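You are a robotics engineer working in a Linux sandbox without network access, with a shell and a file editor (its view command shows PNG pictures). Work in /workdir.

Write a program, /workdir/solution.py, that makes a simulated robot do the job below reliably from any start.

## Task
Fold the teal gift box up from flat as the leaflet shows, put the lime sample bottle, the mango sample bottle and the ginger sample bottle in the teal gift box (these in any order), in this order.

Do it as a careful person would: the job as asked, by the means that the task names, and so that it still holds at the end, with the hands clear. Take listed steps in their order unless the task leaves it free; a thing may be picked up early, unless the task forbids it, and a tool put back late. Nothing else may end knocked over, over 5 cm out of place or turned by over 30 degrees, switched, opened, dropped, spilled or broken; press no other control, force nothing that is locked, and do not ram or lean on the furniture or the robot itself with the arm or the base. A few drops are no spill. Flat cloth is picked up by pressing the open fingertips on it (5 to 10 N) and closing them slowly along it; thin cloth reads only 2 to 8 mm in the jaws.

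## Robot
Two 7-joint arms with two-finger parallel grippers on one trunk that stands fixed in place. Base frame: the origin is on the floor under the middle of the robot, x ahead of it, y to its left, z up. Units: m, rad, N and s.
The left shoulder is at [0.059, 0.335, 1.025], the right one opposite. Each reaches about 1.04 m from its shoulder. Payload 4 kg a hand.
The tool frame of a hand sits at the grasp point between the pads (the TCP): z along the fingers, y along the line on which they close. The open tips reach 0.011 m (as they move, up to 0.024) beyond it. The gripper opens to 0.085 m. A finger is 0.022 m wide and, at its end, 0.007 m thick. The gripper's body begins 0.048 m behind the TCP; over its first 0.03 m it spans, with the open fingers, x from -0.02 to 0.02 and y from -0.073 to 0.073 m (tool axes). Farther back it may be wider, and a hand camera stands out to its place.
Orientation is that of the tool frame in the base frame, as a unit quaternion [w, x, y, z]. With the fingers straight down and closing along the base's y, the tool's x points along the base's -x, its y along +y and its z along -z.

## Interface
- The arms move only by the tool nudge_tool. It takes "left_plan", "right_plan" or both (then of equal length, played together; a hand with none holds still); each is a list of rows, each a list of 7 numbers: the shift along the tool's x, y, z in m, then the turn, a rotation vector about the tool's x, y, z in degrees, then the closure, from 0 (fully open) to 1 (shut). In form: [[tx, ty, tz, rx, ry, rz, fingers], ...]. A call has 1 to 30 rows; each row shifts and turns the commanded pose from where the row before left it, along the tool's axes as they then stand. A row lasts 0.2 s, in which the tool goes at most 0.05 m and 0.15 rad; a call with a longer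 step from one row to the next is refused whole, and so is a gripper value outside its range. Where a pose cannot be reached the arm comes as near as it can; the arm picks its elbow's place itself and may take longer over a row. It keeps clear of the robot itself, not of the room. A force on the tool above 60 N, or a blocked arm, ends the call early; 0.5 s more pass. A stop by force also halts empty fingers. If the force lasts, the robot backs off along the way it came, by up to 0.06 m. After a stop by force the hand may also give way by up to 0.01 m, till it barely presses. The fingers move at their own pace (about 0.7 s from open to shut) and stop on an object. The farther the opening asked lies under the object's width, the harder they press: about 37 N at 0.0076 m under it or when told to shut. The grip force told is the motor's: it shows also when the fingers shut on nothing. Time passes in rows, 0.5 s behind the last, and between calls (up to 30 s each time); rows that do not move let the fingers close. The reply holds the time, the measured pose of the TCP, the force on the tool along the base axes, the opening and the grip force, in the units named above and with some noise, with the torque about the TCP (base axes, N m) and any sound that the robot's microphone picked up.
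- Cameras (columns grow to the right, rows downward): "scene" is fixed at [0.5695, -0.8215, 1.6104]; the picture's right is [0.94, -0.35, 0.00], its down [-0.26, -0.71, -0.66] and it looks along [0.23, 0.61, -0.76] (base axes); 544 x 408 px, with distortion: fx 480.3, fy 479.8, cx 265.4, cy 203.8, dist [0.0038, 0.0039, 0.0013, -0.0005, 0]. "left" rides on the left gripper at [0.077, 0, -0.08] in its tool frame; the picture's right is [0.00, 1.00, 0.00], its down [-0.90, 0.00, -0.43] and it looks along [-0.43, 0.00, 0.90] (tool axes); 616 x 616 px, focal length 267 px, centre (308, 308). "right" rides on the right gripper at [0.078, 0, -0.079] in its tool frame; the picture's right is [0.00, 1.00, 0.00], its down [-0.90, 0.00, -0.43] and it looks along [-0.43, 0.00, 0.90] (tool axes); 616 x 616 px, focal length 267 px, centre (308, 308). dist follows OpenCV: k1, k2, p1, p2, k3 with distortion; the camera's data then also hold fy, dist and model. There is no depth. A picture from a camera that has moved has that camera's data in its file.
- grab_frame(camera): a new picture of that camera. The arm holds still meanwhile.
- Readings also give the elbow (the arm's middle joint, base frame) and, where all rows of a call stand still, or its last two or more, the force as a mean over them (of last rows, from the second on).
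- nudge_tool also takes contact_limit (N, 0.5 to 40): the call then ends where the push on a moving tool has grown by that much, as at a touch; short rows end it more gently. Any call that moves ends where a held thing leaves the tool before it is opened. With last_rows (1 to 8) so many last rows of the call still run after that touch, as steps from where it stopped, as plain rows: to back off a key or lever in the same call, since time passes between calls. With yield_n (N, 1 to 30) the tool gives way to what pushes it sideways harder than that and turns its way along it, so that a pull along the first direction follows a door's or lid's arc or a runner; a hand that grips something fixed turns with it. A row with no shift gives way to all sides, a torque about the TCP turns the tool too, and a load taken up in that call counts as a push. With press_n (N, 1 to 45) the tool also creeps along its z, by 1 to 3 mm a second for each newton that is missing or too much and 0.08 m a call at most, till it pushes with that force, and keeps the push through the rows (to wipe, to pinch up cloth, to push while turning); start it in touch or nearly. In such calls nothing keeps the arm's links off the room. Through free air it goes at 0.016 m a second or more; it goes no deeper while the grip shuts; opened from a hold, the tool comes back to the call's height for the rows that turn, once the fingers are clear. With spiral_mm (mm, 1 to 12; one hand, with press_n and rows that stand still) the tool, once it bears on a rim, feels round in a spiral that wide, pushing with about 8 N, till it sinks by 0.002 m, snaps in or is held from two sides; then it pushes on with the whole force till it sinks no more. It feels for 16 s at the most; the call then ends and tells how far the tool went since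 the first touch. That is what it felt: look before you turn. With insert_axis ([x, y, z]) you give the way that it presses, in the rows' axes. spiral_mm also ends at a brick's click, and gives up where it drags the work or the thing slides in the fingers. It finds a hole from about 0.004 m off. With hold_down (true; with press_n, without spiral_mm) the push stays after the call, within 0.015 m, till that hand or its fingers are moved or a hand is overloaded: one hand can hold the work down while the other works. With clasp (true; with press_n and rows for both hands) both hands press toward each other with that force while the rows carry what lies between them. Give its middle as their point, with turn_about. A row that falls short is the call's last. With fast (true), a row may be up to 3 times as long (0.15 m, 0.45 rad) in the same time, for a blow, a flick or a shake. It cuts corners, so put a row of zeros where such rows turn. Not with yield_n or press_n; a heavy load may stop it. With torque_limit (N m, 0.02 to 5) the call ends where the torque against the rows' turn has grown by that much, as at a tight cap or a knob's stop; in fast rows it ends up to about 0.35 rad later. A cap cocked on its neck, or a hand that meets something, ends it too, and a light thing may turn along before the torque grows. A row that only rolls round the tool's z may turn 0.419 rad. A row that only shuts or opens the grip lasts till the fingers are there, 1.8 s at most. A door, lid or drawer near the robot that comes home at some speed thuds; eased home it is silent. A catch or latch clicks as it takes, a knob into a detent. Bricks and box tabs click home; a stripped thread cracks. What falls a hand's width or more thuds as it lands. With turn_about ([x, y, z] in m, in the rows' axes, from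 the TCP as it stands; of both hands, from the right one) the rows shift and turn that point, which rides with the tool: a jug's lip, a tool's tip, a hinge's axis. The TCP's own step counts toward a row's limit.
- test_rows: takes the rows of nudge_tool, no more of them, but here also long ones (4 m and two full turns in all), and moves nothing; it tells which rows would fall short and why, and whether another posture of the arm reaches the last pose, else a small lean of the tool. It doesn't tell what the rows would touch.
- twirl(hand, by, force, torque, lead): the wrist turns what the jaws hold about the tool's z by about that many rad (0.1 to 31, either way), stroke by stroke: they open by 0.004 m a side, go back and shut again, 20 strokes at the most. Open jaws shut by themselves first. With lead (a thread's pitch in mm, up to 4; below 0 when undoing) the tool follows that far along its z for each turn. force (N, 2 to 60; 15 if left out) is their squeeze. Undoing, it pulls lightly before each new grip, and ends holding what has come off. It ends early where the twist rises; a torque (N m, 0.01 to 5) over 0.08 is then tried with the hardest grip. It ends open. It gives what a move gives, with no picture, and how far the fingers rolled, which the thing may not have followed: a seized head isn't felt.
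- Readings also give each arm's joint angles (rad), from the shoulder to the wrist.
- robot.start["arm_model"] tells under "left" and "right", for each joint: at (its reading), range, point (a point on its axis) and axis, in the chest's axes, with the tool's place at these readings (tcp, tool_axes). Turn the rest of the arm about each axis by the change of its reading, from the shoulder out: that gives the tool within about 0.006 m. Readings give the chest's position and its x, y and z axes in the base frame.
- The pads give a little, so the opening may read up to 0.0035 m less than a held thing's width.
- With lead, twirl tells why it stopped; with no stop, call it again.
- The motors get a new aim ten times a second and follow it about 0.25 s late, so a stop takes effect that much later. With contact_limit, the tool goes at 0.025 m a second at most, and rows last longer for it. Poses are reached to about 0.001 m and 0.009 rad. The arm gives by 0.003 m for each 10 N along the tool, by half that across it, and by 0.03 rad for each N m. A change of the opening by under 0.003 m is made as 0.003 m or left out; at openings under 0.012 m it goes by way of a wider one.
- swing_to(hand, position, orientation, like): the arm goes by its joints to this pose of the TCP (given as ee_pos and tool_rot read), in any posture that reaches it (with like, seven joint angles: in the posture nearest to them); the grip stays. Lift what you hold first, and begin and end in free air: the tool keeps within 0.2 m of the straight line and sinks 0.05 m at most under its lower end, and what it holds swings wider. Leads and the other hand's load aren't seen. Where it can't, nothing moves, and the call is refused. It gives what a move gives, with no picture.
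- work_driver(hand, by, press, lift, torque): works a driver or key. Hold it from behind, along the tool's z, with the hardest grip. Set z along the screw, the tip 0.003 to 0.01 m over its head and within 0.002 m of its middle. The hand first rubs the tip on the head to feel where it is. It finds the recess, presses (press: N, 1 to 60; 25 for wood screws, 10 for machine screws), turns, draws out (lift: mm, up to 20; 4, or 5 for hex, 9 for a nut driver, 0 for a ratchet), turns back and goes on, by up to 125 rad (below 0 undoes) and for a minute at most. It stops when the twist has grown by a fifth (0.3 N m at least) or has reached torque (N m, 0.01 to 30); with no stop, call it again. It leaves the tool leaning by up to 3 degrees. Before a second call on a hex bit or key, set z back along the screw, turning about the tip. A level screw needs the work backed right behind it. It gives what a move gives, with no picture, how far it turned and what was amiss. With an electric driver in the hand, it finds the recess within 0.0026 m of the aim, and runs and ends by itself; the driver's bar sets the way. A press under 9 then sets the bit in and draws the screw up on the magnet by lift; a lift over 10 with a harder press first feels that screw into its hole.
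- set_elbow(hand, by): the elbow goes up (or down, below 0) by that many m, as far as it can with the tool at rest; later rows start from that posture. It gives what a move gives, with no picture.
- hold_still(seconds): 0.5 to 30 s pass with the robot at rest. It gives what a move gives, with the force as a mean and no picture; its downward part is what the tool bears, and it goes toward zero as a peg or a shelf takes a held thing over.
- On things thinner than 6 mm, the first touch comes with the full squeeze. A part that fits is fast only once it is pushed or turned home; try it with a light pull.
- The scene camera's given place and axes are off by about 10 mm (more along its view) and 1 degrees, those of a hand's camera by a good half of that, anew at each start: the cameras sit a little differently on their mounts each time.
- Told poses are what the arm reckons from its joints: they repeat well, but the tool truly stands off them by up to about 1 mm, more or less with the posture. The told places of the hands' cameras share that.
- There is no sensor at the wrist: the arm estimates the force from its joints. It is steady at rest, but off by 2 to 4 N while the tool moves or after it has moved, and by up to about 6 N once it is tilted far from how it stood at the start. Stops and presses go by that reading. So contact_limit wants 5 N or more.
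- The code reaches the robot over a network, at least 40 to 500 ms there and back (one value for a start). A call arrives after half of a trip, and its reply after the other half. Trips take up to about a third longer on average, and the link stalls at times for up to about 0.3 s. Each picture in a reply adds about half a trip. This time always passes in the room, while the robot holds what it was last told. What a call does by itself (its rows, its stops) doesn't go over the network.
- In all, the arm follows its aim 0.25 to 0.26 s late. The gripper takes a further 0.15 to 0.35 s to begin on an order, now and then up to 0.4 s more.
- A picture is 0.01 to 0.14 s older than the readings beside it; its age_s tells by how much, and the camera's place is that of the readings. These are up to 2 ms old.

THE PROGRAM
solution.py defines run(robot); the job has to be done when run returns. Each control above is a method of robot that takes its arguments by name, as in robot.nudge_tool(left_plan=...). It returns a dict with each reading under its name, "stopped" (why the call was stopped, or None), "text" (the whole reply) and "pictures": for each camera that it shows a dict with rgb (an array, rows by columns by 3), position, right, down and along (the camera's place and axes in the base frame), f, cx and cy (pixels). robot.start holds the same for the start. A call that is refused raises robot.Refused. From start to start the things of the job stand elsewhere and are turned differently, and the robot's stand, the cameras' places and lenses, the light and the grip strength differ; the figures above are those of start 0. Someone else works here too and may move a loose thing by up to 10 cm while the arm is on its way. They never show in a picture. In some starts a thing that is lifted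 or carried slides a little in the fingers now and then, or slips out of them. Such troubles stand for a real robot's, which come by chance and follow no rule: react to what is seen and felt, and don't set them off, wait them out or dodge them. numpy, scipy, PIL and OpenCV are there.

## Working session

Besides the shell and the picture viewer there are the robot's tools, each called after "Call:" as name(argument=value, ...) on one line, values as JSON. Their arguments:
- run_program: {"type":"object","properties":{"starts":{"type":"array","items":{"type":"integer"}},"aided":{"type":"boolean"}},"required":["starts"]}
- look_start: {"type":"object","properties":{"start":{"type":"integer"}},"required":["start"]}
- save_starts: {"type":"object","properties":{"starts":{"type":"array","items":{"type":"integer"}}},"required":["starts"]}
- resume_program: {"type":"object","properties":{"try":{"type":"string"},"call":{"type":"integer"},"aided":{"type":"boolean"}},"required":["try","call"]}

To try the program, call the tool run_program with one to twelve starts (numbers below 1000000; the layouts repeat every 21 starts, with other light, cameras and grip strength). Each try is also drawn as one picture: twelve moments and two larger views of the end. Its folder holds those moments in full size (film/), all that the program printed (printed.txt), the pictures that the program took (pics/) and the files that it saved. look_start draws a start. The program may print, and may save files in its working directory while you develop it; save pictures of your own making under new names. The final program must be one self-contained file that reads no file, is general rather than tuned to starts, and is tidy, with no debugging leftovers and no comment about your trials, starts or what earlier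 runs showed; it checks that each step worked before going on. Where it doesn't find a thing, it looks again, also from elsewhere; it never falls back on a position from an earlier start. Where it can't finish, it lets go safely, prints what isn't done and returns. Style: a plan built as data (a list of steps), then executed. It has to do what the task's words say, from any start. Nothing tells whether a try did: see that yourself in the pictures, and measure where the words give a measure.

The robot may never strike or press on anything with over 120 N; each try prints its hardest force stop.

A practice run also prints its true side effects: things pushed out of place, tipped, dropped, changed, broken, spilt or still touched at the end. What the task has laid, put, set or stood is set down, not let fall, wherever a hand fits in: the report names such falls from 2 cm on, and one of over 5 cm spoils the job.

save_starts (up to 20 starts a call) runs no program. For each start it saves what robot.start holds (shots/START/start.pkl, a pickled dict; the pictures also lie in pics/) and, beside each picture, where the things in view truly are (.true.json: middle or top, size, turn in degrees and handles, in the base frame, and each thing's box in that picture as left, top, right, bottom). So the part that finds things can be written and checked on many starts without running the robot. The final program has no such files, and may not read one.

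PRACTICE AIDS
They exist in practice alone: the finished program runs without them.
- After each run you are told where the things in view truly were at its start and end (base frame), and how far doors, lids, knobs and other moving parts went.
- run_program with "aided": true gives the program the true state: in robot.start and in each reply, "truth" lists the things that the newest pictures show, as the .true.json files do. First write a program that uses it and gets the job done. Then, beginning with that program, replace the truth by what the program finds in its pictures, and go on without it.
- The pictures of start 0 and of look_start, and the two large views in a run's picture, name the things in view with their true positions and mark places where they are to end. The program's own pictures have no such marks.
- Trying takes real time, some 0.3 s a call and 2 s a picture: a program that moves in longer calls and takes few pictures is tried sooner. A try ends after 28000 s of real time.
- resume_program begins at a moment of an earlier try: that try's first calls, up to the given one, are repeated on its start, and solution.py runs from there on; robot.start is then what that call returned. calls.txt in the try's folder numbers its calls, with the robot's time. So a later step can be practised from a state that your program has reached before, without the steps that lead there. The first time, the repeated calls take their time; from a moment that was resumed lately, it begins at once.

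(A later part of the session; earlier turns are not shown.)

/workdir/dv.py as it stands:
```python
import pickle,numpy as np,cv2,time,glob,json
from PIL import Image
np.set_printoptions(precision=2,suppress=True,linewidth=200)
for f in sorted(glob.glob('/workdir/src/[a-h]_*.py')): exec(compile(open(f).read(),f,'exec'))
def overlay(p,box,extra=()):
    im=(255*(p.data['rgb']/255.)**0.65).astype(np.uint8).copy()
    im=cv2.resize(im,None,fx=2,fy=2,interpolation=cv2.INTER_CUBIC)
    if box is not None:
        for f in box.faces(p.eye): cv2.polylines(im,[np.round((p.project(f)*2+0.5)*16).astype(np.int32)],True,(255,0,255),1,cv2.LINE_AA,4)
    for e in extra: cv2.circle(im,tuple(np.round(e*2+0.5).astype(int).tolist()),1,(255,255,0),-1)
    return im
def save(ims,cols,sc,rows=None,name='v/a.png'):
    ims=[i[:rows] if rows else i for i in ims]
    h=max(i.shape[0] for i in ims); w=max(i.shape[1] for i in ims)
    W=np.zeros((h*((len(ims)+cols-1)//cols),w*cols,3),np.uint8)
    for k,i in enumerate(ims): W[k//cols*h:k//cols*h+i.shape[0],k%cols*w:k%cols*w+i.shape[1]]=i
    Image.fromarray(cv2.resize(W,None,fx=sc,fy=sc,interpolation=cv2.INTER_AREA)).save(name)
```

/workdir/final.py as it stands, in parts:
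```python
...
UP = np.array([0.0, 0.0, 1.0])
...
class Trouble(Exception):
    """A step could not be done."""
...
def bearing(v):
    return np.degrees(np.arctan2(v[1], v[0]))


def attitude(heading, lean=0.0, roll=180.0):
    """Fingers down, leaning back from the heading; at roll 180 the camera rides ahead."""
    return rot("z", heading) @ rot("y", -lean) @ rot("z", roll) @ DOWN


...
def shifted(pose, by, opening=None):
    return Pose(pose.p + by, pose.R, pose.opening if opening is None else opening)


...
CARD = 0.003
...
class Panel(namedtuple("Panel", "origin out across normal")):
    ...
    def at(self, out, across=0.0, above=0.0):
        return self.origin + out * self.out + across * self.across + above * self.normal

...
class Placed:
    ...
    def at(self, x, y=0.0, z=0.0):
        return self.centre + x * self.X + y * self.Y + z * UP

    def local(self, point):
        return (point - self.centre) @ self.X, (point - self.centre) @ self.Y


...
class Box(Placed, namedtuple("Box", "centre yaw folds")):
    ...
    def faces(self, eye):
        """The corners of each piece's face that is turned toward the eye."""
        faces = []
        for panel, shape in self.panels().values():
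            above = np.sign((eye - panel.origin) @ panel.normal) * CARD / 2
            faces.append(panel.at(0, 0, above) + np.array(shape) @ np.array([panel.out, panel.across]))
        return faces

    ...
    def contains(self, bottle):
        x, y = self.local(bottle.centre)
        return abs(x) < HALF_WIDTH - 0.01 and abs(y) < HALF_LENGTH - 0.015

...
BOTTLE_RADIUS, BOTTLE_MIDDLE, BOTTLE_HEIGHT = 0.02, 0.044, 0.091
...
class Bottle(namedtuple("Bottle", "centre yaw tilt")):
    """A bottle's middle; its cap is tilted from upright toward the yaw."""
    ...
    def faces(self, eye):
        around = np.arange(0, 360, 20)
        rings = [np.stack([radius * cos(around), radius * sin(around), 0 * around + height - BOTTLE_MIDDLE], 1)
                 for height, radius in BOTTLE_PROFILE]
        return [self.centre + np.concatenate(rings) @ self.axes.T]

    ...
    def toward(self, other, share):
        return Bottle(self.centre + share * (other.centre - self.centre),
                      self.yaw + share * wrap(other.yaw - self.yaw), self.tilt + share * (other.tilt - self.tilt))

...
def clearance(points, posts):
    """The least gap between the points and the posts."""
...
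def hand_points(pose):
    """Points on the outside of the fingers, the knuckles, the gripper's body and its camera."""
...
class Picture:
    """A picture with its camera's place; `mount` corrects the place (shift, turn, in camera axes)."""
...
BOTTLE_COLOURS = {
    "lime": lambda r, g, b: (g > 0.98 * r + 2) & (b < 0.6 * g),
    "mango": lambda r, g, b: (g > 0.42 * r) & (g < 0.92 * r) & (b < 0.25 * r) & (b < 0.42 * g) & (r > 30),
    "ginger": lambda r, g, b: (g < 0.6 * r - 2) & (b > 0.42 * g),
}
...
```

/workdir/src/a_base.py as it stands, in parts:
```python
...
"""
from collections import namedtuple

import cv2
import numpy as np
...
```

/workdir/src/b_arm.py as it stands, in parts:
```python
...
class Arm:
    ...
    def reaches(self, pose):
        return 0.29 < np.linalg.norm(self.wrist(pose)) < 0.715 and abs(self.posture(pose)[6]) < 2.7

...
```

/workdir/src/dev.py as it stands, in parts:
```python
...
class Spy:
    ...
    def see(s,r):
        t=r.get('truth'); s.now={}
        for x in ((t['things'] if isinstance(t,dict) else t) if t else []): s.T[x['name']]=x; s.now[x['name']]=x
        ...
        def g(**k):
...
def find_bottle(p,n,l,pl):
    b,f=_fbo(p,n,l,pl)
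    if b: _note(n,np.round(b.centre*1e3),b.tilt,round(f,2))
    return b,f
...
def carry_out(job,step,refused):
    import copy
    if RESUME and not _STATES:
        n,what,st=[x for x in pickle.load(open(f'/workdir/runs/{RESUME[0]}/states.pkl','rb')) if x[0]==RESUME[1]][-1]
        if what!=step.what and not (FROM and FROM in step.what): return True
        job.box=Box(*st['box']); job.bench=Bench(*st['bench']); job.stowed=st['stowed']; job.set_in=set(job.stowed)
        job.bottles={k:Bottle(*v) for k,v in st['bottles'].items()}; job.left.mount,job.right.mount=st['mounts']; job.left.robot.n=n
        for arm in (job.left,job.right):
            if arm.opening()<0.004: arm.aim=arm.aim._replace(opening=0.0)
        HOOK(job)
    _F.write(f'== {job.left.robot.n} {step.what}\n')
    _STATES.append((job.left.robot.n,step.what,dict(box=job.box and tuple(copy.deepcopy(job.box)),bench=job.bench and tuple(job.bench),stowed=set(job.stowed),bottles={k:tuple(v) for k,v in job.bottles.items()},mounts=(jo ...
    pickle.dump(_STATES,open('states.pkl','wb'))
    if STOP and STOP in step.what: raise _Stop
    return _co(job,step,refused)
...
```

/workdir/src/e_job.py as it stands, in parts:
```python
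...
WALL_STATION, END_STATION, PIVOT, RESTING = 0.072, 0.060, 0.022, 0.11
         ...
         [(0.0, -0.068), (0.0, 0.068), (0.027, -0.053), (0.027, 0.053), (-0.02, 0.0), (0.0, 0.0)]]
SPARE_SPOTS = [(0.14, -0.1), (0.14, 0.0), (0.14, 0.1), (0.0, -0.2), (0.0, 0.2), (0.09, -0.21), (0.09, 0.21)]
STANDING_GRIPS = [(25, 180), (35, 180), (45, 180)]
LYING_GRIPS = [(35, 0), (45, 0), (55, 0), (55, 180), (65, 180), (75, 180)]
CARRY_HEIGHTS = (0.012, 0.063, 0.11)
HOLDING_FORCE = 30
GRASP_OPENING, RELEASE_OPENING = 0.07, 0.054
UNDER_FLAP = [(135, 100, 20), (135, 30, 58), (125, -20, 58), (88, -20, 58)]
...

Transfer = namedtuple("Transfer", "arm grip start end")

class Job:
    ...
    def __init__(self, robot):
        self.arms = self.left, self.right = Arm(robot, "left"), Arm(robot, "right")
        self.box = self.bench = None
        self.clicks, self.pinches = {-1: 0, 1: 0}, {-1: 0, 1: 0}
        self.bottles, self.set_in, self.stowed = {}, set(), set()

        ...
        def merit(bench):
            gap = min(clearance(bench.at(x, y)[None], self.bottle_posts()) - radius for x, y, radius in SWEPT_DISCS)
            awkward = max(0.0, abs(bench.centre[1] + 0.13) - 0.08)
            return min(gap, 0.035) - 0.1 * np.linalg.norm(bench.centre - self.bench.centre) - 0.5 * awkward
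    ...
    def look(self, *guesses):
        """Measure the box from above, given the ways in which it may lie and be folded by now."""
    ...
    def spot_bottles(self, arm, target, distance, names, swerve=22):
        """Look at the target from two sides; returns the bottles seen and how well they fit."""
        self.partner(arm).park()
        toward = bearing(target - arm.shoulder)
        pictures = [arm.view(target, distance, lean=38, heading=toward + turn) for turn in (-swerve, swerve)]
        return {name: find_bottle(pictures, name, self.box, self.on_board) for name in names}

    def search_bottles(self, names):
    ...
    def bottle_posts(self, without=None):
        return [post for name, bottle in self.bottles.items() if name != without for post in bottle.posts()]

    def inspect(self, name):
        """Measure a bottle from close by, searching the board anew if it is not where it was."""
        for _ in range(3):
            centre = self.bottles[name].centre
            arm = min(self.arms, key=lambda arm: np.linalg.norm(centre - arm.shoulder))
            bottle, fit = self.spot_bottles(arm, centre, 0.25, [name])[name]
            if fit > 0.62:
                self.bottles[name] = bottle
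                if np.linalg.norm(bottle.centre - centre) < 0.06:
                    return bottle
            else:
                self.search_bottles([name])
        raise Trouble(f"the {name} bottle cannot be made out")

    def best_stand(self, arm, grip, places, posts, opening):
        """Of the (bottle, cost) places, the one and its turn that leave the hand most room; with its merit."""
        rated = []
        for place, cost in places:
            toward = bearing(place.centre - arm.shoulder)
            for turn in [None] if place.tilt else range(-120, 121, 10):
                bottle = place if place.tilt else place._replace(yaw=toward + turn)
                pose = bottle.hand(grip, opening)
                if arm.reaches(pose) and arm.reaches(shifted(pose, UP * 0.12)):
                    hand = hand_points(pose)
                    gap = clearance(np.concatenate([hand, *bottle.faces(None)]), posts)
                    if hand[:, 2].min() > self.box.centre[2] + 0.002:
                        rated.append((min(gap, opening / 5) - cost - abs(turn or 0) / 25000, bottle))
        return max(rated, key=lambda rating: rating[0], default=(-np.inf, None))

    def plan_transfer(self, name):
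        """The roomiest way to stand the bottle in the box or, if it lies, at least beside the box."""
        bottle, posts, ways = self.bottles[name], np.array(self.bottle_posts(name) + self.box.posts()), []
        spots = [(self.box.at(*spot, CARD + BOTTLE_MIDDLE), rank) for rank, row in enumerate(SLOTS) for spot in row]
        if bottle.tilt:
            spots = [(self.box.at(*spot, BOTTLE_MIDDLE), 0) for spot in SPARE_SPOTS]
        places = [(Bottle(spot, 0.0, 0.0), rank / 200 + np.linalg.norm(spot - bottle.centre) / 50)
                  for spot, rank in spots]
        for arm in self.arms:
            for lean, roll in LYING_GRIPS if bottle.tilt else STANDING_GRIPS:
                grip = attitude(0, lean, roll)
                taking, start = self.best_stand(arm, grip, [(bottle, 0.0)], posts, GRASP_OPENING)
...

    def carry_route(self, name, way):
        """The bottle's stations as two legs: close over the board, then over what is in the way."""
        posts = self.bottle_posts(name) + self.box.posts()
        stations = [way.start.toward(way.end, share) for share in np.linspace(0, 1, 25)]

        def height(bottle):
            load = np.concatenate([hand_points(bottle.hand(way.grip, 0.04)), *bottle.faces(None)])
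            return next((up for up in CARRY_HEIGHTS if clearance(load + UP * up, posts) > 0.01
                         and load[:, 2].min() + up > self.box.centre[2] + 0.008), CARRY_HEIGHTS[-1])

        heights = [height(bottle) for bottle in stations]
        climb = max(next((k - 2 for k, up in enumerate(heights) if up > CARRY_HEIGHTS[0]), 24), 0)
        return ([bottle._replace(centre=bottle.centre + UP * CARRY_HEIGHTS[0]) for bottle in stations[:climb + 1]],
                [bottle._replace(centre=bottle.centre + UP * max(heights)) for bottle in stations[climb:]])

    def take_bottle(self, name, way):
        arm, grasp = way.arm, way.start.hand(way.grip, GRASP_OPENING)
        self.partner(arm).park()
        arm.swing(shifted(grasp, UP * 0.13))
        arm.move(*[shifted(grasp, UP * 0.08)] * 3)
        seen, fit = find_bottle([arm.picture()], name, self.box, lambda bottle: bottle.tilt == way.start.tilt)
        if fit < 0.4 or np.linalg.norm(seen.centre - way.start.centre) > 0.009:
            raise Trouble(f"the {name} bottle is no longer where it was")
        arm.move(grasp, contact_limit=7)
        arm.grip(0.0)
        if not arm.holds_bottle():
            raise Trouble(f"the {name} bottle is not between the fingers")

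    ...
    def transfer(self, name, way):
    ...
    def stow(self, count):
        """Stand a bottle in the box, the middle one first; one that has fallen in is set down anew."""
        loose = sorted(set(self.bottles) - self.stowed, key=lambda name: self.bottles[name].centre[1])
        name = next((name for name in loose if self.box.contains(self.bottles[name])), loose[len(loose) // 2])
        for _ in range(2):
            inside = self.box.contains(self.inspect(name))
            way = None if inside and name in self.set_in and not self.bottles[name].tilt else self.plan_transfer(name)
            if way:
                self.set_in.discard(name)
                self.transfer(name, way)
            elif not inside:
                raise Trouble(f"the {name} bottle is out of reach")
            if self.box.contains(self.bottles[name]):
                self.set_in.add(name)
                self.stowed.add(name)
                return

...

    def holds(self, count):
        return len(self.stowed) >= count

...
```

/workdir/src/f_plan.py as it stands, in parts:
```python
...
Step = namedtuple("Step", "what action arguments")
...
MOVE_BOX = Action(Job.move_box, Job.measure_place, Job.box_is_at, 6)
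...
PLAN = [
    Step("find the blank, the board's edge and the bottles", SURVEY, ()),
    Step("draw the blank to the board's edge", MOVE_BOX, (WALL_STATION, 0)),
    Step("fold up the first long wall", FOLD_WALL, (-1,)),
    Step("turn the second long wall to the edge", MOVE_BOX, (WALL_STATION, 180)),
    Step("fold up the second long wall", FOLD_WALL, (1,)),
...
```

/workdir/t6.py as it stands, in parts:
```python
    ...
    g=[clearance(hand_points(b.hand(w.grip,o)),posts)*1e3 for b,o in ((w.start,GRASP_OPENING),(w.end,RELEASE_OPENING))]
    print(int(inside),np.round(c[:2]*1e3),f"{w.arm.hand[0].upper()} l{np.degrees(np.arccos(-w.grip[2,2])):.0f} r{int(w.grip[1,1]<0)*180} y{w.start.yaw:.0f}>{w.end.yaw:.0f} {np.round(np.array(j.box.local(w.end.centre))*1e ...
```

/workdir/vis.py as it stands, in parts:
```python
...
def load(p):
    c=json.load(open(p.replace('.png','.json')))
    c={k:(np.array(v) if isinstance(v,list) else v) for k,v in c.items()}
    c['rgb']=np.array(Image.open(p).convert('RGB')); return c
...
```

```bash
cd /workdir && python3 - <<'E'
s=open('src/e_job.py').read()
def rep(a,b,n=1):
    global s
    assert s.count(a)>=1,a
    s=s.replace(a,b)
a=s.index("    def inspect("); b=s.index("    def carry_route(")
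s=s[:a]+'''    def inspect(self, name):
        """Measure a bottle from close by, searching anew if it has gone; returns whether it is plain to see."""
        for _ in range(3):
            centre = self.bottles[name].centre
            arm = min(self.arms, key=lambda arm: np.linalg.norm(centre - arm.shoulder))
            bottle, fit = self.spot_bottles(arm, centre, 0.25, [name])[name]
            if fit > 0.62 or fit > 0.35 and self.box.contains(bottle):
                self.bottles[name] = bottle
                if np.linalg.norm(bottle.centre - centre) < 0.06:
                    return fit > 0.62
            else:
                self.search_bottles([name])
        raise Trouble(f"the {name} bottle cannot be made out")

    def destinations(self, bottle):
        """Where the bottle may go next, with a cost: a lying one is first stood up beside the box."""
        if bottle.tilt:
            places = [(Bottle(self.box.at(*spot, BOTTLE_MIDDLE), 0.0, 0.0), 0) for spot in SPARE_SPOTS]
            places += [(Bottle(self.box.at(*spot, BOTTLE_RADIUS), yaw, 90.0), 10)
                       for spot in SPARE_SPOTS[:2] for yaw in (-120, 120)]
        else:
            places = [(Bottle(self.box.at(*spot, CARD + BOTTLE_MIDDLE), 0.0, 0.0), rank)
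                      for rank, row in enumerate(SLOTS) for spot in row]
        return [(place, rank / 200 + np.linalg.norm(place.centre - bottle.centre) / 50) for place, rank in places]

    def roomiest(self, arm, grip, opening, places, posts):
        """Of the places, each turned every way, the one that leaves the hand most room; with its merit."""
        rated = []
        for place, cost in places:
            yaw = place.yaw if place.tilt else bearing(place.centre - arm.shoulder)
            for turn in range(-30, 31, 10) if place.tilt else range(-120, 121, 10):
                bottle = place._replace(yaw=yaw + turn)
                pose = bottle.hand(grip, opening)
                if arm.reaches(pose) and arm.reaches(shifted(pose, UP * 0.12)):
                    hand = hand_points(pose)
                    gap = clearance(hand, posts)
                    if place is not None and opening == RELEASE_OPENING:
                        gap = min(gap, clearance(bottle.faces(None)[0], posts))
                    if gap > -0.001 and hand[:, 2].min() > self.box.centre[2] + 0.002:
                        rated.append((min(gap, opening / 5) - cost - abs(turn) / (2000 if place.tilt else 25000), bottle))
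        return max(rated, key=lambda rating: rating[0], default=(0.0, None))

    def plan_transfer(self, name):
        """The roomiest way for a hand to take the bottle to its next place; None if there is none."""
        bottle, posts, ways = self.bottles[name], np.array(self.bottle_posts(name) + self.box.posts()), []
        opening = NARROW_OPENING if self.box.contains(bottle) else WIDE_OPENING
        for arm in self.arms:
            for lean, roll in LYING_GRIPS if bottle.tilt else STANDING_GRIPS:
                grip = attitude(0, lean, roll)
                taking, start = self.roomiest(arm, grip, opening, [(bottle, 0.0)], posts)
                leaving, end = self.roomiest(arm, grip, RELEASE_OPENING, self.destinations(bottle) * bool(start), posts)
                if end and all(arm.reaches(shifted(start.toward(end, share).hand(grip), UP * 0.06))
                               for share in np.linspace(0, 1, 13)):
                    cost = abs(lean - 35) / 10000 + np.linalg.norm(bottle.centre - arm.shoulder) / 50
                    ways.append((taking + leaving - cost, Transfer(arm, grip, opening, start, end)))
        return max(ways, key=lambda way: way[0], default=(0.0, None))[1]

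'''+s[b:]
rep("if place is not None and opening == RELEASE_OPENING","if opening == RELEASE_OPENING")
rep('"arm grip start end"','"arm grip opening start end"')
rep("way.start.hand(way.grip, GRASP_OPENING)","way.start.hand(way.grip, way.opening)")
rep("GRASP_OPENING, RELEASE_OPENING = 0.07, 0.054","WIDE_OPENING, NARROW_OPENING, RELEASE_OPENING = 0.078, 0.058, 0.054")
rep("SPARE_SPOTS = [(0.14, -0.1), (0.14, 0.0), (0.14, 0.1), (0.0, -0.2), (0.0, 0.2), (0.09, -0.21), (0.09, 0.21)]","SPARE_SPOTS = [(0.01, -0.22), (0.01, 0.22), (0.14, -0.1), (0.14, 0.0), (0.14, 0.1), (0.1, -0.22), (0.1, 0.22)]")
rep("LYING_GRIPS = [(35, 0), (45, 0), (55, 0), (55, 180), (65, 180), (75, 180)]","LYING_GRIPS = [(35, 0), (45, 0), (55, 0), (55, 180), (65, 180), (75, 180), (90, 180), (120, 180), (145, 180)]")
a=s.index("        for _ in range(2):\n            inside"); b=s.index("    def holds(")
s=s[:a]+'''        for _ in range(3):
            plain = self.inspect(name)
            inside = self.box.contains(self.bottles[name])
            way = self.plan_transfer(name) if plain and not (inside and name in self.settled) else None
            if not way and not inside:
                raise Trouble(f"the {name} bottle is out of reach")
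            self.settled.add(name) if inside else self.settled.discard(name)
            if way:
                self.transfer(name, way)
            if self.box.contains(self.bottles[name]):
                self.settled.add(name)
                self.stowed.add(name)
                return

    def measure_contents(self, count):
        picture = self.look(self.box)
        for name in sorted(self.stowed):
            bottle, fit = find_bottle([picture], name, self.box, self.box.contains)
            if fit < 0.3:
                self.stowed.remove(name)
            elif fit > 0.7 and bottle.tilt > self.bottles[name].tilt:
                self.stowed.remove(name)
                self.settled.remove(name)

'''+s[b:]
rep("self.set_in, self.stowed","self.settled, self.stowed")
open('src/e_job.py','w').write(s)
s=open('src/dev.py').read()
rep("job.set_in","job.settled")
open('src/dev.py','w').write(s)
s=open('t6.py').read()
rep("GRASP_OPENING","w.opening")
rep("y{w.start.yaw:.0f}>{w.end.yaw:.0f} {np.round(np.array(j.box.local(w.end.centre))*1e3).astype(int)} g{min(g[0],99):.0f},{g[1]:.0f} lo{len(lo)} h{(hi[0].centre[2]-w.start.centre[2])*1e3:.0f} {time","y{b.yaw:.0f}:{w.start.yaw:.0f}>{w.end.yaw:.0f} t{w.end.tilt:.0f} {np.round(np.array(j.box.local(w.end.centre))*1e3).astype(int)} g{min(g[0],99):.0f},{g[1]:.0f} lo{len(lo)} h{(hi[0].centre[2]-w.start.centre[2])*1e3:.0f} {time")
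open('t6.py','w').write(s)
E
python3 t6.py x | cut -c1-100
cat > r.py <<'E'
PLAN[1:12]=[Step("drag", MOVE_BOX, (RESTING, 0))]
E
./mk r.py
```

```text
1 [ 660. -120.] R l55 r0 y-128:-128>3 t0 [ 10 220] g-1,49 lo1 h110 0.8s
False [865.  83. 742.] 118 NONE
0 [ 703. -472.] R l35 r0 y-170:-170>25 t0 [  10 -220] g99,67 lo2 h64 0.6s
1 [ 670. -161.] R l65 r180 y-61:-61>3 t0 [140   0] g3,12 lo1 h110 0.8s
False [ 817. -411.  742.] -132 NONE
0 [ 701. -386.] R l55 r180 y-86:-86>-5 t0 [  10 -220] g93,48 lo2 h64 0.7s
1 [ 670. -187.] R l75 r180 y-5:-25>-5 t0 [  10 -220] g0,41 lo1 h110 0.3s
0 [ 874. -575.] R l120 r180 y15:5>-120 t90 [  10 -220] g99,20 lo25 h12 0.1s
0 [663.  45.] L l35 r0 y169:169>-55 t0 [ 10 220] g35,73 lo2 h64 1.0s
1 [ 661. -203.] R l75 r180 y44:24>-5 t0 [  10 -220] g10,41 lo1 h110 0.4s
False [813. 158. 742.] -166 NONE
False [739. 120. 742.] -158 NONE
1 [ 666. -130.] R l90 r180 y33:33>-120 t90 [  10 -220] g7,66 lo1 h63 0.2s
0 [658. 215.] L l75 r180 y4:4>-25 t0 [ 10 220] g99,67 lo2 h64 0.3s
False [806.  42. 742.] 115 NONE
1 [ 667. -136.] R l55 r180 y-111:-111>3 t0 [140   0] g0,17 lo1 h110 0.7s
False [ 821. -383.  742.] 128 NONE
0 [ 838. -554.] R l120 r180 y-10:-10>-120 t90 [  10 -220] g99,20 lo25 h12 0.1s
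1 [ 651. -214.] R l75 r180 y52:52>-5 t0 [  10 -220] g5,41 lo1 h110 0.4s
0 [796. 214.] L l120 r180 y-103:-73>-120 t90 [ 10 220] g99,76 lo25 h12 0.4s
False [ 772. -536.  742.] 167 NONE
1 [ 646. -167.] R l55 r180 y142:142>3 t0 [140   0] g0,17 lo1 h110 1.0s
0 [707. 152.] L l75 r180 y62:62>-25 t0 [ 10 220] g99,67 lo2 h64 0.5s
False [ 856. -542.  742.] 139 NONE
1 [ 666. -190.] R l65 r180 y97:97>3 t0 [140   0] g-1,12 lo1 h110 0.8s
0 [ 644. -543.] R l35 r0 y117:117>25 t0 [  10 -220] g99,67 lo2 h64 0.7s
0 [ 629. -429.] R l55 r180 y-66:-66>-5 t0 [  10 -220] g99,48 lo2 h64 0.7s
1 [ 668. -197.] R l75 r180 y-37:-17>-5 t0 [  10 -220] g9,41 lo1 h110 0.7s
0 [582.  71.] L l35 r0 y-142:-142>-55 t0 [ 10 220] g36,73 lo2 h64 1.0s
0 [ 770. -430.] R l145 r180 y81:61>90 t90 [  10 -220] g99,91 lo25 h12 0.6s
1306 solution.py
```

```bash
cd /workdir && python3 - <<'E'
s=open('src/e_job.py').read()
def rep(a,b,n=1):
    global s
    assert s.count(a)>=1,a
    s=s.replace(a,b)
a=s.index("    def roomiest(self"); b=s.index("    def carry_route(")
s=s[:a]+'''    def rate(self, arm, grip, opening, places, posts):
        """The places, turned every way that the hand can reach with room to spare, by falling merit."""
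        rated = []
        for place, cost in places:
            yaw = place.yaw if place.tilt else bearing(place.centre - arm.shoulder)
            for turn in range(-30, 31, 10) if place.tilt else range(-120, 121, 10):
                bottle = place._replace(yaw=yaw + turn)
                pose = bottle.hand(grip, opening)
                if arm.reaches(pose) and arm.reaches(shifted(pose, UP * 0.12)):
                    hand = hand_points(pose)
                    gap = clearance(hand, posts)
                    if opening == RELEASE_OPENING:
                        gap = min(gap, clearance(bottle.faces(None)[0], posts))
                    if gap > 0 and hand[:, 2].min() > self.box.centre[2] + 0.002:
                        askew = abs(turn) / (2000 if place.tilt else 25000)
                        rated.append((min(gap, opening / 5) - cost - askew, bottle))
        return sorted(rated, key=lambda rating: -rating[0])

    def plan_transfer(self, name):
        """The roomiest way for a hand to take the bottle to its next place; None if there is none."""
        bottle, posts, ways = self.bottles[name], np.array(self.bottle_posts(name) + self.box.posts()), []
        opening = NARROW_OPENING if self.box.contains(bottle) else WIDE_OPENING
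        for arm, (lean, roll) in product(self.arms, LYING_GRIPS if bottle.tilt else STANDING_GRIPS):
            grip = attitude(0, lean, roll)
            cost = abs(lean - 35) / 10000 + np.linalg.norm(bottle.centre - arm.shoulder) / 50
            for taking, start in self.rate(arm, grip, opening, [(bottle, cost)], posts)[:1]:
                for leaving, end in self.rate(arm, grip, RELEASE_OPENING, self.destinations(bottle), posts):
                    if all(arm.reaches(shifted(start.toward(end, share).hand(grip), UP * 0.06))
                           for share in np.linspace(0, 1, 13)):
                        ways.append((taking + leaving, Transfer(arm, grip, opening, start, end)))
                        break
        return max(ways, key=lambda way: way[0], default=(0.0, None))[1]

'''+s[b:]
open('src/e_job.py','w').write(s)
s=open('src/a_base.py').read()
rep("from collections import namedtuple\n","from collections import namedtuple\nfrom itertools import product\n")
open('src/a_base.py','w').write(s)
E
python3 t6.py x | cut -c1-100 | grep -v "^[01] .* t0"; python3 t6.py | cut -c1-170 | head -4; ./mk r.py
```

```text
0 [865.  83.] L l35 r0 y118:118>120 t90 [ 10 220] g99,75 lo25 h12 0.2s
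0 [ 874. -575.] R l120 r180 y15:5>-120 t90 [  10 -220] g99,20 lo25 h12 0.1s
1 [ 666. -130.] R l90 r180 y33:33>-120 t90 [  10 -220] g7,66 lo1 h63 0.2s
0 [806.  42.] L l35 r0 y115:115>120 t90 [ 10 220] g75,75 lo25 h12 0.3s
0 [ 838. -554.] R l120 r180 y-10:-10>-120 t90 [  10 -220] g99,20 lo25 h12 0.1s
0 gap63 sh0 lL l35 y-13>1 [27  0] g53,14 lo13 h64 | mL l35 y-8>-8 [-20  53] g99,11 lo16 h65 | gR l35 y-8>1 [-20 -53] g92,12 lo12 h64 2s
1 gap51 sh0 mL l35 y-14>-7 [27  0] g41,11 lo11 h64 | lL l35 y-4>-6 [-20  53] g99,11 lo17 h65 | gR l35 y4>4 [-20 -53] g39,12 lo10 h64 1s
2 gap28 sh65 lL l35 y-20>-1 [27  0] g57,14 lo15 h65 | mL l35 y-3>0 [-20  53] g99,13 lo15 h65 | gR l35 y15>2 [-20 -53] g35,12 lo9 h64 1s
3 gap60 sh0 mL l35 y-8>-1 [27  0] g53,14 lo13 h64 | lL l35 y-5>0 [-20  53] g99,13 lo15 h65 | gR l35 y18>2 [-20 -53] g57,12 lo6 h111 1s
1308 solution.py
```

Call:
run_program(starts=[1,2,4,6], aided=true)

```text
start 1: the program ran to its end; ended at 280 s after 98 calls; force stops 0; side effects: none; picture: runs/029_start1/film.png
truly, at the start (base frame, m): teal gift box middle [0.671, -0.133, 0.723], turned -90.0 degrees; lime sample bottle middle [0.774, 0.28, 0.768], turned 123.0 degrees; teal gift box inside top [0.675, -0.133, 0.725], turned -90.0 degrees; mango sample bottle middle [0.743, 0.159, 0.768], turned -130.0 degrees; ginger sample bottle middle [0.841, -0.279, 0.768], turned 41.0 degrees; teal gift box left front ear middle [0.587, 0.004, 0.723], turned to 0.0 degrees (shut 90.0, open 0.0); teal gift box left inner wall middle [0.671, 0.059, 0.723], turned to 0.0 degrees (shut 90.0, open 0.0); teal gift box left wall top middle [0.671, 0.032, 0.723], turned to 0.0 degrees (shut 90.0, open 0.0); teal gift box left outer wall middle [0.671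, 0.005, 0.723], turned to 0.0 degrees (shut 90.0, open 0.0); teal gift box right front ear middle [0.587, -0.269, 0.723], turned to 0.0 degrees (shut 90.0, open 0.0); teal gift box front wall middle [0.586, -0.133, 0.723], turned to 0.0 degrees (shut 90.0, open 0.0); teal gift box left back ear middle [0.755, 0.004, 0.723], turned to 0.0 degrees (shut 90.0, open 0.0); teal gift box right outer wall middle [0.671, -0.27, 0.723], turned to 0.0 degrees (shut 90.0, open 0.0); teal gift box right wall top middle [0.671, -0.297, 0.723], turned to 0.0 degrees (shut 90.0, open 0.0); teal gift box right inner wall middle [0.671, -0.324, 0.723], turned to 0.0 degrees (shut 90.0, open 0.0); teal gift box right back ear middle [0.756, -0.269, 0.723], turned to 0.0 degrees (shut 90.0, open 0.0)
truly, at the end (base frame, m): teal gift box middle [0.659, -0.132, 0.723], turned -90.0 degrees; lime sample bottle middle [0.774, 0.28, 0.768], turned 123.0 degrees; teal gift box inside top [0.663, -0.132, 0.725], turned -90.0 degrees; mango sample bottle middle [0.685, -0.133, 0.771], turned -124.0 degrees; ginger sample bottle middle [0.841, -0.279, 0.768], turned 41.0 degrees; teal gift box right front ear middle [0.575, -0.269, 0.724], turned to 0.0 degrees (shut 90.0, open 0.0); teal gift box right inner wall middle [0.659, -0.324, 0.724], turned to -0.0 degrees (shut 90.0, open 0.0); teal gift box right wall top middle [0.659, -0.297, 0.724], turned to -0.0 degrees (shut 90.0, open 0.0); teal gift box right outer wall middle [0.659, -0.27, 0.724], turned to 0.1 degrees (shut 90.0, open 0.0); teal gift box front wall middle [0.573, -0.132, 0.724], turned to 0.0 degrees (shut 90.0, open 0.0); teal gift box right back ear middle [0.743, -0.269, 0.723], turned to 0.0 degrees (shut 90.0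, open 0.0); teal gift box left inner wall middle [0.658, 0.06, 0.724], turned to -0.0 degrees (shut 90.0, open 0.0); teal gift box left front ear middle [0.574, 0.004, 0.724], turned to 0.0 degrees (shut 90.0, open 0.0); bamboo board middle [0.726, -0.133, 0.722], turned -90.0 degrees; teal gift box left wall top middle [0.658, 0.033, 0.724], turned to -0.0 degrees (shut 90.0, open 0.0); teal gift box back wall middle [0.744, -0.132, 0.723], turned to 0.0 degrees (shut 90.0, open 0.0)
truly, parts that move: teal gift box left front ear turns from 90 (shut) to 0 (open) degrees: 0 at the start, 0 to 0 on the way, 0 at the end; teal gift box left inner wall turns from 90 (shut) to 0 (open) degrees: 0 at the start, 0 to 0 on the way, -0 at the end; teal gift box left wall top turns from 90 (shut) to 0 (open) degrees: 0 at the start, 0 to 0 on the way, -0 at the end; teal gift box left outer wall turns from 90 (shut) to 0 (open) degrees: 0 at the start, 0 to 0 on the way, 0 at the end; teal gift box right front ear turns from 90 (shut) to 0 (open) degrees: 0 at the start, 0 to 0 on the way, 0 at the end; teal gift box front wall turns from 90 (shut) to 0 (open) degrees: 0 at the start, 0 to 0 on the way, 0 at the end; teal gift box left back ear turns from 90 (shut) to 0 (open) degrees: 0 at the start, 0 to 0 on the way, 0 at the end; teal gift box right outer wall turns from 90 (shut) to 0 (open) degrees: 0 at the start, 0 to 0.1 on the way, 0.1 at the end
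Stopped (no attempt succeeded). Not done: put the first bottle in the box; put the second bottle in the box; put the third bottle in the box

start 2: the program ran to its end; ended at 258 s after 103 calls; force stops 0; side effects: none; picture: runs/029_start2/film.png
truly, at the start (base frame, m): teal gift box middle [0.675, -0.115, 0.723], turned -90.0 degrees; lime sample bottle middle [0.875, 0.041, 0.768], turned 162.0 degrees; teal gift box inside top [0.679, -0.115, 0.725], turned -90.0 degrees; mango sample bottle middle [0.746, 0.303, 0.768], turned 174.0 degrees; ginger sample bottle middle [0.833, -0.127, 0.768], turned 151.0 degrees; teal gift box right front ear middle [0.591, -0.252, 0.723], turned to 0.0 degrees (shut 90.0, open 0.0); teal gift box front wall middle [0.589, -0.115, 0.723], turned to 0.0 degrees (shut 90.0, open 0.0); teal gift box right outer wall middle [0.675, -0.253, 0.723], turned to 0.0 degrees (shut 90.0, open 0.0); teal gift box right wall top middle [0.675, -0.28, 0.723], turned to 0.0 degrees (shut 90.0, open 0.0); teal gift box right inner wall middle [0.675, -0.307, 0.723], turned to 0.0 degrees (shut 90.0, open 0.0); teal gift box left front ear middle [0.591, 0.022, 0.723], turned to 0.0 degrees (shut 90.0, open 0.0); teal gift box left inner wall middle [0.675, 0.076, 0.723], turned to 0.0 degrees (shut 90.0, open 0.0); bamboo board middle [0.73, -0.115, 0.722], turned -90.0 degrees; teal gift box left wall top middle [0.675, 0.05, 0.723], turned to 0.0 degrees (shut 90.0, open 0.0); teal gift box right back ear middle [0.759, -0.252, 0.723], turned to 0.0 degrees (shut 90.0, open 0.0); teal gift box back wall middle [0.761, -0.115, 0.723], turned to 0.0 degrees (shut 90.0, open 0.0)
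truly, at the end (base frame, m): teal gift box middle [0.662, -0.058, 0.723], turned -91.0 degrees; lime sample bottle middle [0.686, -0.059, 0.771], turned 180.0 degrees; teal gift box inside top [0.666, -0.058, 0.725], turned -91.0 degrees; mango sample bottle middle [0.64, -0.005, 0.771], turned 175.0 degrees; ginger sample bottle middle [0.641, -0.11, 0.771], turned 137.0 degrees; teal gift box right front ear middle [0.576, -0.193, 0.724], turned to 0.0 degrees (shut 90.0, open 0.0); teal gift box right inner wall middle [0.659, -0.249, 0.724], turned to -0.0 degrees (shut 90.0, open 0.0); teal gift box right wall top middle [0.66, -0.222, 0.724], turned to -0.0 degrees (shut 90.0, open 0.0); teal gift box right outer wall middle [0.66, -0.195, 0.724], turned to 0.3 degrees (shut 90.0, open 0.0); teal gift box left front ear middle [0.58, 0.08, 0.724], turned to 0.0 degrees (shut 90.0, open 0.0); teal gift box left inner wall middle [0.665, 0.134, 0.724], turned to -0.0 degrees (shut 90.0, open 0.0); teal gift box front wall middle [0.576, -0.056, 0.724], turned to 0.1 degrees (shut 90.0, open 0.0); teal gift box left wall top middle [0.664, 0.107, 0.724], turned to -0.0 degrees (shut 90.0, open 0.0); teal gift box left outer wall middle [0.664, 0.08, 0.724], turned to 0.0 degrees (shut 90.0, open 0.0); teal gift box right back ear middle [0.744, -0.196, 0.724], turned to 0.0 degrees (shut 90.0, open 0.0)
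truly, parts that move: teal gift box right front ear turns from 90 (shut) to 0 (open) degrees: 0 at the start, 0 to 0 on the way, 0 at the end; teal gift box front wall turns from 90 (shut) to 0 (open) degrees: 0 at the start, 0 to 0.1 on the way, 0.1 at the end; teal gift box right outer wall turns from 90 (shut) to 0 (open) degrees: 0 at the start, 0 to 0.3 on the way, 0.3 at the end; teal gift box right wall top turns from 90 (shut) to 0 (open) degrees: 0 at the start, 0 to 0 on the way, -0 at the end; teal gift box right inner wall turns from 90 (shut) to 0 (open) degrees: 0 at the start, 0 to 0 on the way, -0 at the end; teal gift box left front ear turns from 90 (shut) to 0 (open) degrees: 0 at the start, 0 to 0 on the way, 0 at the end; teal gift box left inner wall turns from 90 (shut) to 0 (open) degrees: 0 at the start, 0 to 0 on the way, -0 at the end; teal gift box left wall top turns from 90 (shut) to 0 (open) degrees: 0 at the start, 0 to 0 on the way, -0 at the end
The box is folded and holds the three bottles.

start 4: the program ran to its end; ended at 259 s after 98 calls; force stops 0; side effects: none; picture: runs/029_start4/film.png
truly, at the start (base frame, m): teal gift box middle [0.675, -0.165, 0.723], turned -90.0 degrees; lime sample bottle middle [0.669, 0.147, 0.768], turned -22.0 degrees; teal gift box inside top [0.679, -0.165, 0.725], turned -90.0 degrees; mango sample bottle middle [0.744, 0.252, 0.768], turned -24.0 degrees; ginger sample bottle middle [0.875, -0.425, 0.768], turned -124.0 degrees; teal gift box left front ear middle [0.591, -0.028, 0.723], turned to 0.0 degrees (shut 90.0, open 0.0); teal gift box left inner wall middle [0.675, 0.026, 0.723], turned to 0.0 degrees (shut 90.0, open 0.0); teal gift box left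 wall top middle [0.675, 0.0, 0.723], turned to 0.0 degrees (shut 90.0, open 0.0); teal gift box right front ear middle [0.591, -0.302, 0.723], turned to 0.0 degrees (shut 90.0, open 0.0); teal gift box left outer wall middle [0.675, -0.028, 0.723], turned to 0.0 degrees (shut 90.0, open 0.0); teal gift box front wall middle [0.589, -0.165, 0.723], turned to 0.0 degrees (shut 90.0, open 0.0); teal gift box right outer wall middle [0.675, -0.303, 0.723], turned to 0.0 degrees (shut 90.0, open 0.0); teal gift box right wall top middle [0.675, -0.33, 0.723], turned to 0.0 degrees (shut 90.0, open 0.0); teal gift box right inner wall middle [0.675, -0.357, 0.723], turned to 0.0 degrees (shut 90.0, open 0.0); teal gift box left back ear middle [0.759, -0.028, 0.723], turned to 0.0 degrees (shut 90.0, open 0.0); teal gift box right back ear middle [0.759, -0.302, 0.723], turned to 0.0 degrees (shut 90.0, open 0.0)
truly, at the end (base frame, m): teal gift box middle [0.662, -0.164, 0.723], turned -90.0 degrees; lime sample bottle middle [0.687, -0.164, 0.771], turned -4.0 degrees; teal gift box inside top [0.666, -0.164, 0.725], turned -90.0 degrees; mango sample bottle middle [0.642, -0.11, 0.771], turned -24.0 degrees; ginger sample bottle middle [0.643, -0.217, 0.771], turned -116.0 degrees; teal gift box right front ear middle [0.578, -0.301, 0.724], turned to 0.0 degrees (shut 90.0, open 0.0); teal gift box front wall middle [0.577, -0.164, 0.724], turned to 0.1 degrees (shut 90.0, open 0.0); teal gift box right outer wall middle [0.662, -0.302, 0.724], turned to 0.1 degrees (shut 90.0, open 0.0); teal gift box right wall top middle [0.662, -0.329, 0.724], turned to -0.0 degrees (shut 90.0, open 0.0); teal gift box right inner wall middle [0.662, -0.356, 0.724], turned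 to -0.0 degrees (shut 90.0, open 0.0); teal gift box right back ear middle [0.747, -0.301, 0.724], turned to 0.0 degrees (shut 90.0, open 0.0); teal gift box left front ear middle [0.578, -0.027, 0.724], turned to 0.1 degrees (shut 90.0, open 0.0); bamboo board middle [0.73, -0.165, 0.722], turned -90.0 degrees; teal gift box back wall middle [0.748, -0.164, 0.724], turned to 0.0 degrees (shut 90.0, open 0.0)
truly, parts that move: teal gift box left front ear turns from 90 (shut) to 0 (open) degrees: 0 at the start, 0 to 0.1 on the way, 0.1 at the end; teal gift box left inner wall turns from 90 (shut) to 0 (open) degrees: 0 at the start, 0 to 0 on the way, -0 at the end; teal gift box left wall top turns from 90 (shut) to 0 (open) degrees: 0 at the start, 0 to 0 on the way, -0 at the end; teal gift box right front ear turns from 90 (shut) to 0 (open) degrees: 0 at the start, 0 to 0 on the way, 0 at the end; teal gift box left outer wall turns from 90 (shut) to 0 (open) degrees: 0 at the start, 0 to 0.1 on the way, 0.1 at the end; teal gift box front wall turns from 90 (shut) to 0 (open) degrees: 0 at the start, 0 to 0.1 on the way, 0.1 at the end; teal gift box right outer wall turns from 90 (shut) to 0 (open) degrees: 0 at the start, 0 to 0.1 on the way, 0.1 at the end; teal gift box right wall top turns from 90 (shut) to 0 (open) degrees: 0 at the start, 0 to 0 on the way, -0 at the end
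The box is folded and holds the three bottles.

start 6: the program ran to its end; ended at 337 s after 102 calls; force stops 0; side effects: none; picture: runs/029_start6/film.png
truly, at the start (base frame, m): teal gift box middle [0.675, -0.065, 0.723], turned -90.0 degrees; lime sample bottle middle [0.762, 0.337, 0.768], turned 84.0 degrees; teal gift box inside top [0.679, -0.065, 0.725], turned -90.0 degrees; mango sample bottle middle [0.709, 0.225, 0.768], turned 1.0 degrees; ginger sample bottle middle [0.839, -0.35, 0.768], turned -153.0 degrees; teal gift box right front ear middle [0.591, -0.202, 0.723], turned to 0.0 degrees (shut 90.0, open 0.0); teal gift box left front ear middle [0.591, 0.072, 0.723], turned to 0.0 degrees (shut 90.0, open 0.0); teal gift box left inner wall middle [0.675, 0.126, 0.723], turned to 0.0 degrees (shut 90.0, open 0.0); teal gift box right wall top middle [0.675, -0.23, 0.723], turned to 0.0 degrees (shut 90.0, open 0.0); teal gift box right inner wall middle [0.675, -0.257, 0.723], turned to 0.0 degrees (shut 90.0, open 0.0); teal gift box right outer wall middle [0.675, -0.203, 0.723], turned to 0.0 degrees (shut 90.0, open 0.0); teal gift box front wall middle [0.589, -0.065, 0.723], turned to 0.0 degrees (shut 90.0, open 0.0); teal gift box left wall top middle [0.675, 0.1, 0.723], turned to 0.0 degrees (shut 90.0, open 0.0); teal gift box left outer wall middle [0.675, 0.072, 0.723], turned to 0.0 degrees (shut 90.0, open 0.0); teal gift box right back ear middle [0.759, -0.202, 0.723], turned to 0.0 degrees (shut 90.0, open 0.0); teal gift box left back ear middle [0.759, 0.072, 0.723], turned to 0.0 degrees (shut 90.0, open 0.0)
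truly, at the end (base frame, m): teal gift box middle [0.664, -0.064, 0.723], turned -90.0 degrees; lime sample bottle middle [0.762, 0.337, 0.768], turned 84.0 degrees; teal gift box inside top [0.668, -0.064, 0.725], turned -90.0 degrees; mango sample bottle middle [0.689, -0.063, 0.771], turned 9.0 degrees; ginger sample bottle middle [0.839, -0.35, 0.768], turned -153.0 degrees; teal gift box right front ear middle [0.58, -0.201, 0.724], turned to 0.0 degrees (shut 90.0, open 0.0); teal gift box right inner wall middle [0.664, -0.256, 0.724], turned to -0.0 degrees (shut 90.0, open 0.0); teal gift box right wall top middle [0.664, -0.229, 0.724], turned to -0.0 degrees (shut 90.0, open 0.0); teal gift box right outer wall middle [0.664, -0.201, 0.724], turned to 0.0 degrees (shut 90.0, open 0.0); teal gift box front wall middle [0.578, -0.064, 0.724], turned to 0.0 degrees (shut 90.0, open 0.0); teal gift box left inner wall middle [0.664, 0.128, 0.724], turned to -0.0 degrees (shut 90.0, open 0.0); teal gift box left wall top middle [0.664, 0.101, 0.724], turned to -0.0 degrees (shut 90.0, open 0.0); teal gift box right back ear middle [0.748, -0.201, 0.723], turned to 0.0 degrees (shut 90.0, open 0.0); teal gift box left outer wall middle [0.664, 0.074, 0.724], turned to 0.0 degrees (shut 90.0, open 0.0)
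truly, parts that move: teal gift box right front ear turns from 90 (shut) to 0 (open) degrees: 0 at the start, 0 to 0 on the way, 0 at the end; teal gift box left front ear turns from 90 (shut) to 0 (open) degrees: 0 at the start, 0 to 0 on the way, 0 at the end; teal gift box left inner wall turns from 90 (shut) to 0 (open) degrees: 0 at the start, 0 to 0 on the way, -0 at the end; teal gift box right wall top turns from 90 (shut) to 0 (open) degrees: 0 at the start, 0 to 0 on the way, -0 at the end; teal gift box right inner wall turns from 90 (shut) to 0 (open) degrees: 0 at the start, 0 to 0 on the way, -0 at the end; teal gift box right outer wall turns from 90 (shut) to 0 (open) degrees: 0 at the start, 0 to 0 on the way, 0 at the end; teal gift box front wall turns from 90 (shut) to 0 (open) degrees: 0 at the start, 0 to 0 on the way, 0 at the end; teal gift box left wall top turns from 90 (shut) to 0 (open) degrees: 0 at the start, 0 to 0 on the way, -0 at the end
Stopped (no attempt succeeded). Not done: put the first bottle in the box; put the second bottle in the box; put the third bottle in the box
```

```bash
cd /workdir; sed -n '/first bottle/,$p' runs/029_start1/log.txt | cut -c1-130 | head -60; sed -n '/first bottle/,$p' runs/029_start6/log.txt | grep "\.\. " | head -14;  grep -h "slid\|>>" runs/029*/log.txt
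```

```text
== 35 put the first bottle in the box
[36] 107 spot_bottles:730 sw R(436,-315,995) F(1,1,1) w85.1 q(0.1 0.2 0.0 1.8 0.0 1.1 -0.0)  | rI=-0 lI=-0
[37] 111 spot_bottles:732 sw L(631,241,869) F(-4,-0,1) w85.1 q(-0.5 0.7 -0.6 1.9 -0.4 0.1 1.1)  | 
[38] pic left spot_bottles:732 | 
[39] 119 spot_bottles:732 sw L(604,140,870) F(-3,-1,0) w85.1 q(1.0 0.7 0.6 2.0 0.4 0.1 -1.1)  | 
[40] pic left spot_bottles:732 | 
   .. mango [743. 158. 766.] 0.0 0.91
   .. way mango left lean 35 yaws -14 -7 tilt 0.0 to [27. -0.] 0.6 s
[41] 124 take_bottle:1061 sw L(739,160,903) F(-3,0,-1) w85.1 q(0.2 0.7 -0.0 1.5 0.0 0.3 -0.0)  | 
[42] 125 take_bottle:1062 nu L(738,159,853) F(-2,-1,0) w78.4  | 
[43] pic left take_bottle:1063 | 
   .. mango [745. 159. 766.] 0.0 0.77
[44] 129 take_bottle:1066 nu L(739,159,772) F(-2,-1,2) w78.4  | 
[45] 131 take_bottle:1067 nu L(739,159,773) F(-4,-1,3) w40.0  | m(743,158,768,t0)
[46] 134 transfer:1083 nu L(715,38,837) F(-3,0,-1) w40.0  | m(719,38,832,t1)
[47] pic left transfer:1084 | m(719,38,832,t0)
   .. slid 12
[48] 138 transfer:1086 nu L(681,-132,850) F(-2,-1,0) w40.0  | m(685,-132,846,t0)
[49] 141 set_down:1074 nu L(681,-132,798) F(-3,-1,-2) w40.0  | m(685,-133,794,t0)
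[50] 144 set_down:1074 nu L(681,-132,781) F(-2,-1,0) w40.0  | m(685,-133,776,t0)
[51] 146 transfer:1093 nu L(681,-132,780) F(-4,-2,3) w54.1  | m(685,-133,771,t0)
[52] 148 transfer:1094 nu L(680,-132,890) F(-4,-1,-2) w54.1  | 
[53] 152 look:713 sw L(439,316,995) F(0,-0,-1) w54.1 q(0.0 0.2 0.0 1.8 -0.0 1.1 -0.0)  | 
[54] 154 look:716 sw R(617,-132,919) F(0,-2,0) w85.1 q(0.3 0.8 -0.0 1.1 0.0 1.3 -0.3)  | 
[55] pic right look:716 | 
   .. box [ 659.2 -132.   721.5] 0.0 fit 0.986 
[56] 159 spot_bottles:732 sw R(546,-121,873) F(2,0,2) w85.1 q(1.2 0.6 0.7 2.1 0.5 0.0 -1.2)  | 
[57] pic right spot_bottles:732 | 
[58] 167 spot_bottles:732 sw R(578,-222,872) F(0,-0,1) w85.1 q(-0.5 0.7 -0.7 2.1 -0.3 0.0 1.1)  | 
[59] pic right spot_bottles:732 | 
   .. mango [ 689. -131.  766.] 0.0 0.74
[60] 172 look:716 sw R(617,-132,920) F(1,-0,1) w85.1 q(0.3 0.8 -0.0 1.1 0.0 1.3 -0.3)  | 
[61] pic right look:716 | 
   .. box [ 659.2 -132.1  721.5] 0.0 fit 0.985 
[62] 177 spot_bottles:732 sw R(549,-121,869) F(2,0,2) w85.1 q(1.1 0.6 0.7 2.1 0.4 0.0 -1.1)  | 
[63] pic right spot_bottles:732 | 
[64] 184 spot_bottles:732 sw R(581,-220,869) F(1,-0,2) w85.1 q(-0.5 0.7 -0.7 2.1 -0.4 0.0 1.1)  | 
[65] pic right spot_bottles:732 | 
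   .. mango [ 688. -131.  766.] 0.0 0.76
[66] 190 look:716 sw R(617,-132,919) F(1,0,0) w85.1 q(0.3 0.8 0.0 1.1 -0.0 1.3 -0.3)  | 
[67] pic right look:716 | 
   .. box [ 659.4 -132.1  721.5] 0.0 fit 0.986 
[68] 195 spot_bottles:732 sw R(549,-120,869) F(1,0,2) w85.1 q(1.2 0.6 0.7 2.1 0.4 0.0 -1.1)  | 
[69] pic right spot_bottles:732 | 
[70] 203 spot_bottles:732 sw R(581,-221,869) F(1,-1,1) w85.1 q(-0.5 0.7 -0.7 2.1 -0.0 0.0 0.8)  | 
[71] pic right spot_bottles:732 | 
   .. mango [ 689. -131.  766.] 0.0 0.75
[72] 207 look:716 sw R(616,-132,920) F(-0,0,0) w85.1 q(0.3 0.8 -0.0 1.1 0.0 1.2 -0.3)  | 
[73] pic right look:716 | 
   .. box [ 659.2 -132.   721.5] 0.0 fit 0.987 
[74] 212 spot_bottles:732 sw R(548,-121,869) F(2,0,1) w85.1 q(1.2 0.6 0.7 2.1 0.4 0.0 -1.1)  | 
[75] pic right spot_bottles:732 | 
[76] 220 spot_bottles:732 sw R(581,-220,869) F(-0,0,1) w85.1 q(-0.5 0.7 -0.7 2.1 -0.1 0.0 0.8)  | 
[77] pic right spot_bottles:732 | 
   .. mango [ 688. -130.  766.] 0.0 0.75
[78] 225 look:716 sw R(616,-132,919) F(0,-1,-0) w85.1 q(0.3 0.8 -0.0 1.1 0.0 1.2 -0.3)  | 
[79] pic right look:716 | 
   .. box [ 659.6 -131.9  721.5] 0.0 fit 0.985 
[80] 229 spot_bottles:732 sw R(549,-121,870) F(2,0,2) w85.1 q(1.2 0.6 0.7 2.1 0.4 0.0 -1.1)  | 
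[81] pic right spot_bottles:732 | 
   .. mango [711. 225. 766.] 0.0 0.9
   .. way mango left lean 35 yaws -10 -2 tilt 0.0 to [27.  0.] 0.6 s
   .. mango [711. 227. 766.] 0.0 0.79
   .. slid 16
   .. box [664.3 -63.1 722.4] 0.2 fit 0.983 
   .. mango [692. -61. 766.] 0.0 0.79
   .. box [664.4 -63.1 722.4] 0.2 fit 0.983 
   .. mango [692. -61. 766.] 0.0 0.78
   .. box [664.3 -63.1 722.4] 0.2 fit 0.98 
   .. mango [693. -61. 766.] 0.0 0.79
   .. box [664.5 -63.  722.4] 0.2 fit 0.981 
   .. mango [693. -61. 766.] 0.0 0.78
   .. box [664.3 -63.  722.4] 0.2 fit 0.982 
   .. mango [693. -61. 766.] 0.0 0.78
   .. slid 12
   >> Stopped (no attempt succeeded). Not done: put the first bottle in the box; put the second bottle in the box; put the third bottle in the box
   .. slid 2
   .. slid 4
   .. slid 0
   >> The box is folded and holds the three bottles.
   .. slid 0
   .. slid 2
   .. slid 0
   >> The box is folded and holds the three bottles.
   .. slid 16
   >> Stopped (no attempt succeeded). Not done: put the first bottle in the box; put the second bottle in the box; put the third bottle in the box
```

```bash
cd /workdir && python3 - <<'E'
exec(open('dv.py').read())
ims=[]
for run,ns in (('029_start1',(43,47,55,57)),('029_start6',None)):
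    S=pickle.load(open(f'runs/{run}/shots.pkl','rb'))
    if ns is None:
        import re
        L=open(f'runs/{run}/log.txt').read(); L=L[L.index('first bottle'):]
        ns=[int(x) for x in re.findall(r'\[(\d+)\] pic',L)][2:6]
    for n,c,p,t in S:
        if n in ns:
            P=Picture(p); im=p['rgb'].copy()
            m=BOTTLE_COLOURS['mango'](*np.moveaxis(P.rgb,-1,0)).astype(np.uint8)
            cv2.drawContours(im,cv2.findContours(m,cv2.RETR_LIST,cv2.CHAIN_APPROX_NONE)[0],-1,(255,0,255),1)
            ims.append(im[150:530,150:470])
save(ims,4,1.0)
E
```

```text
(no output)
```

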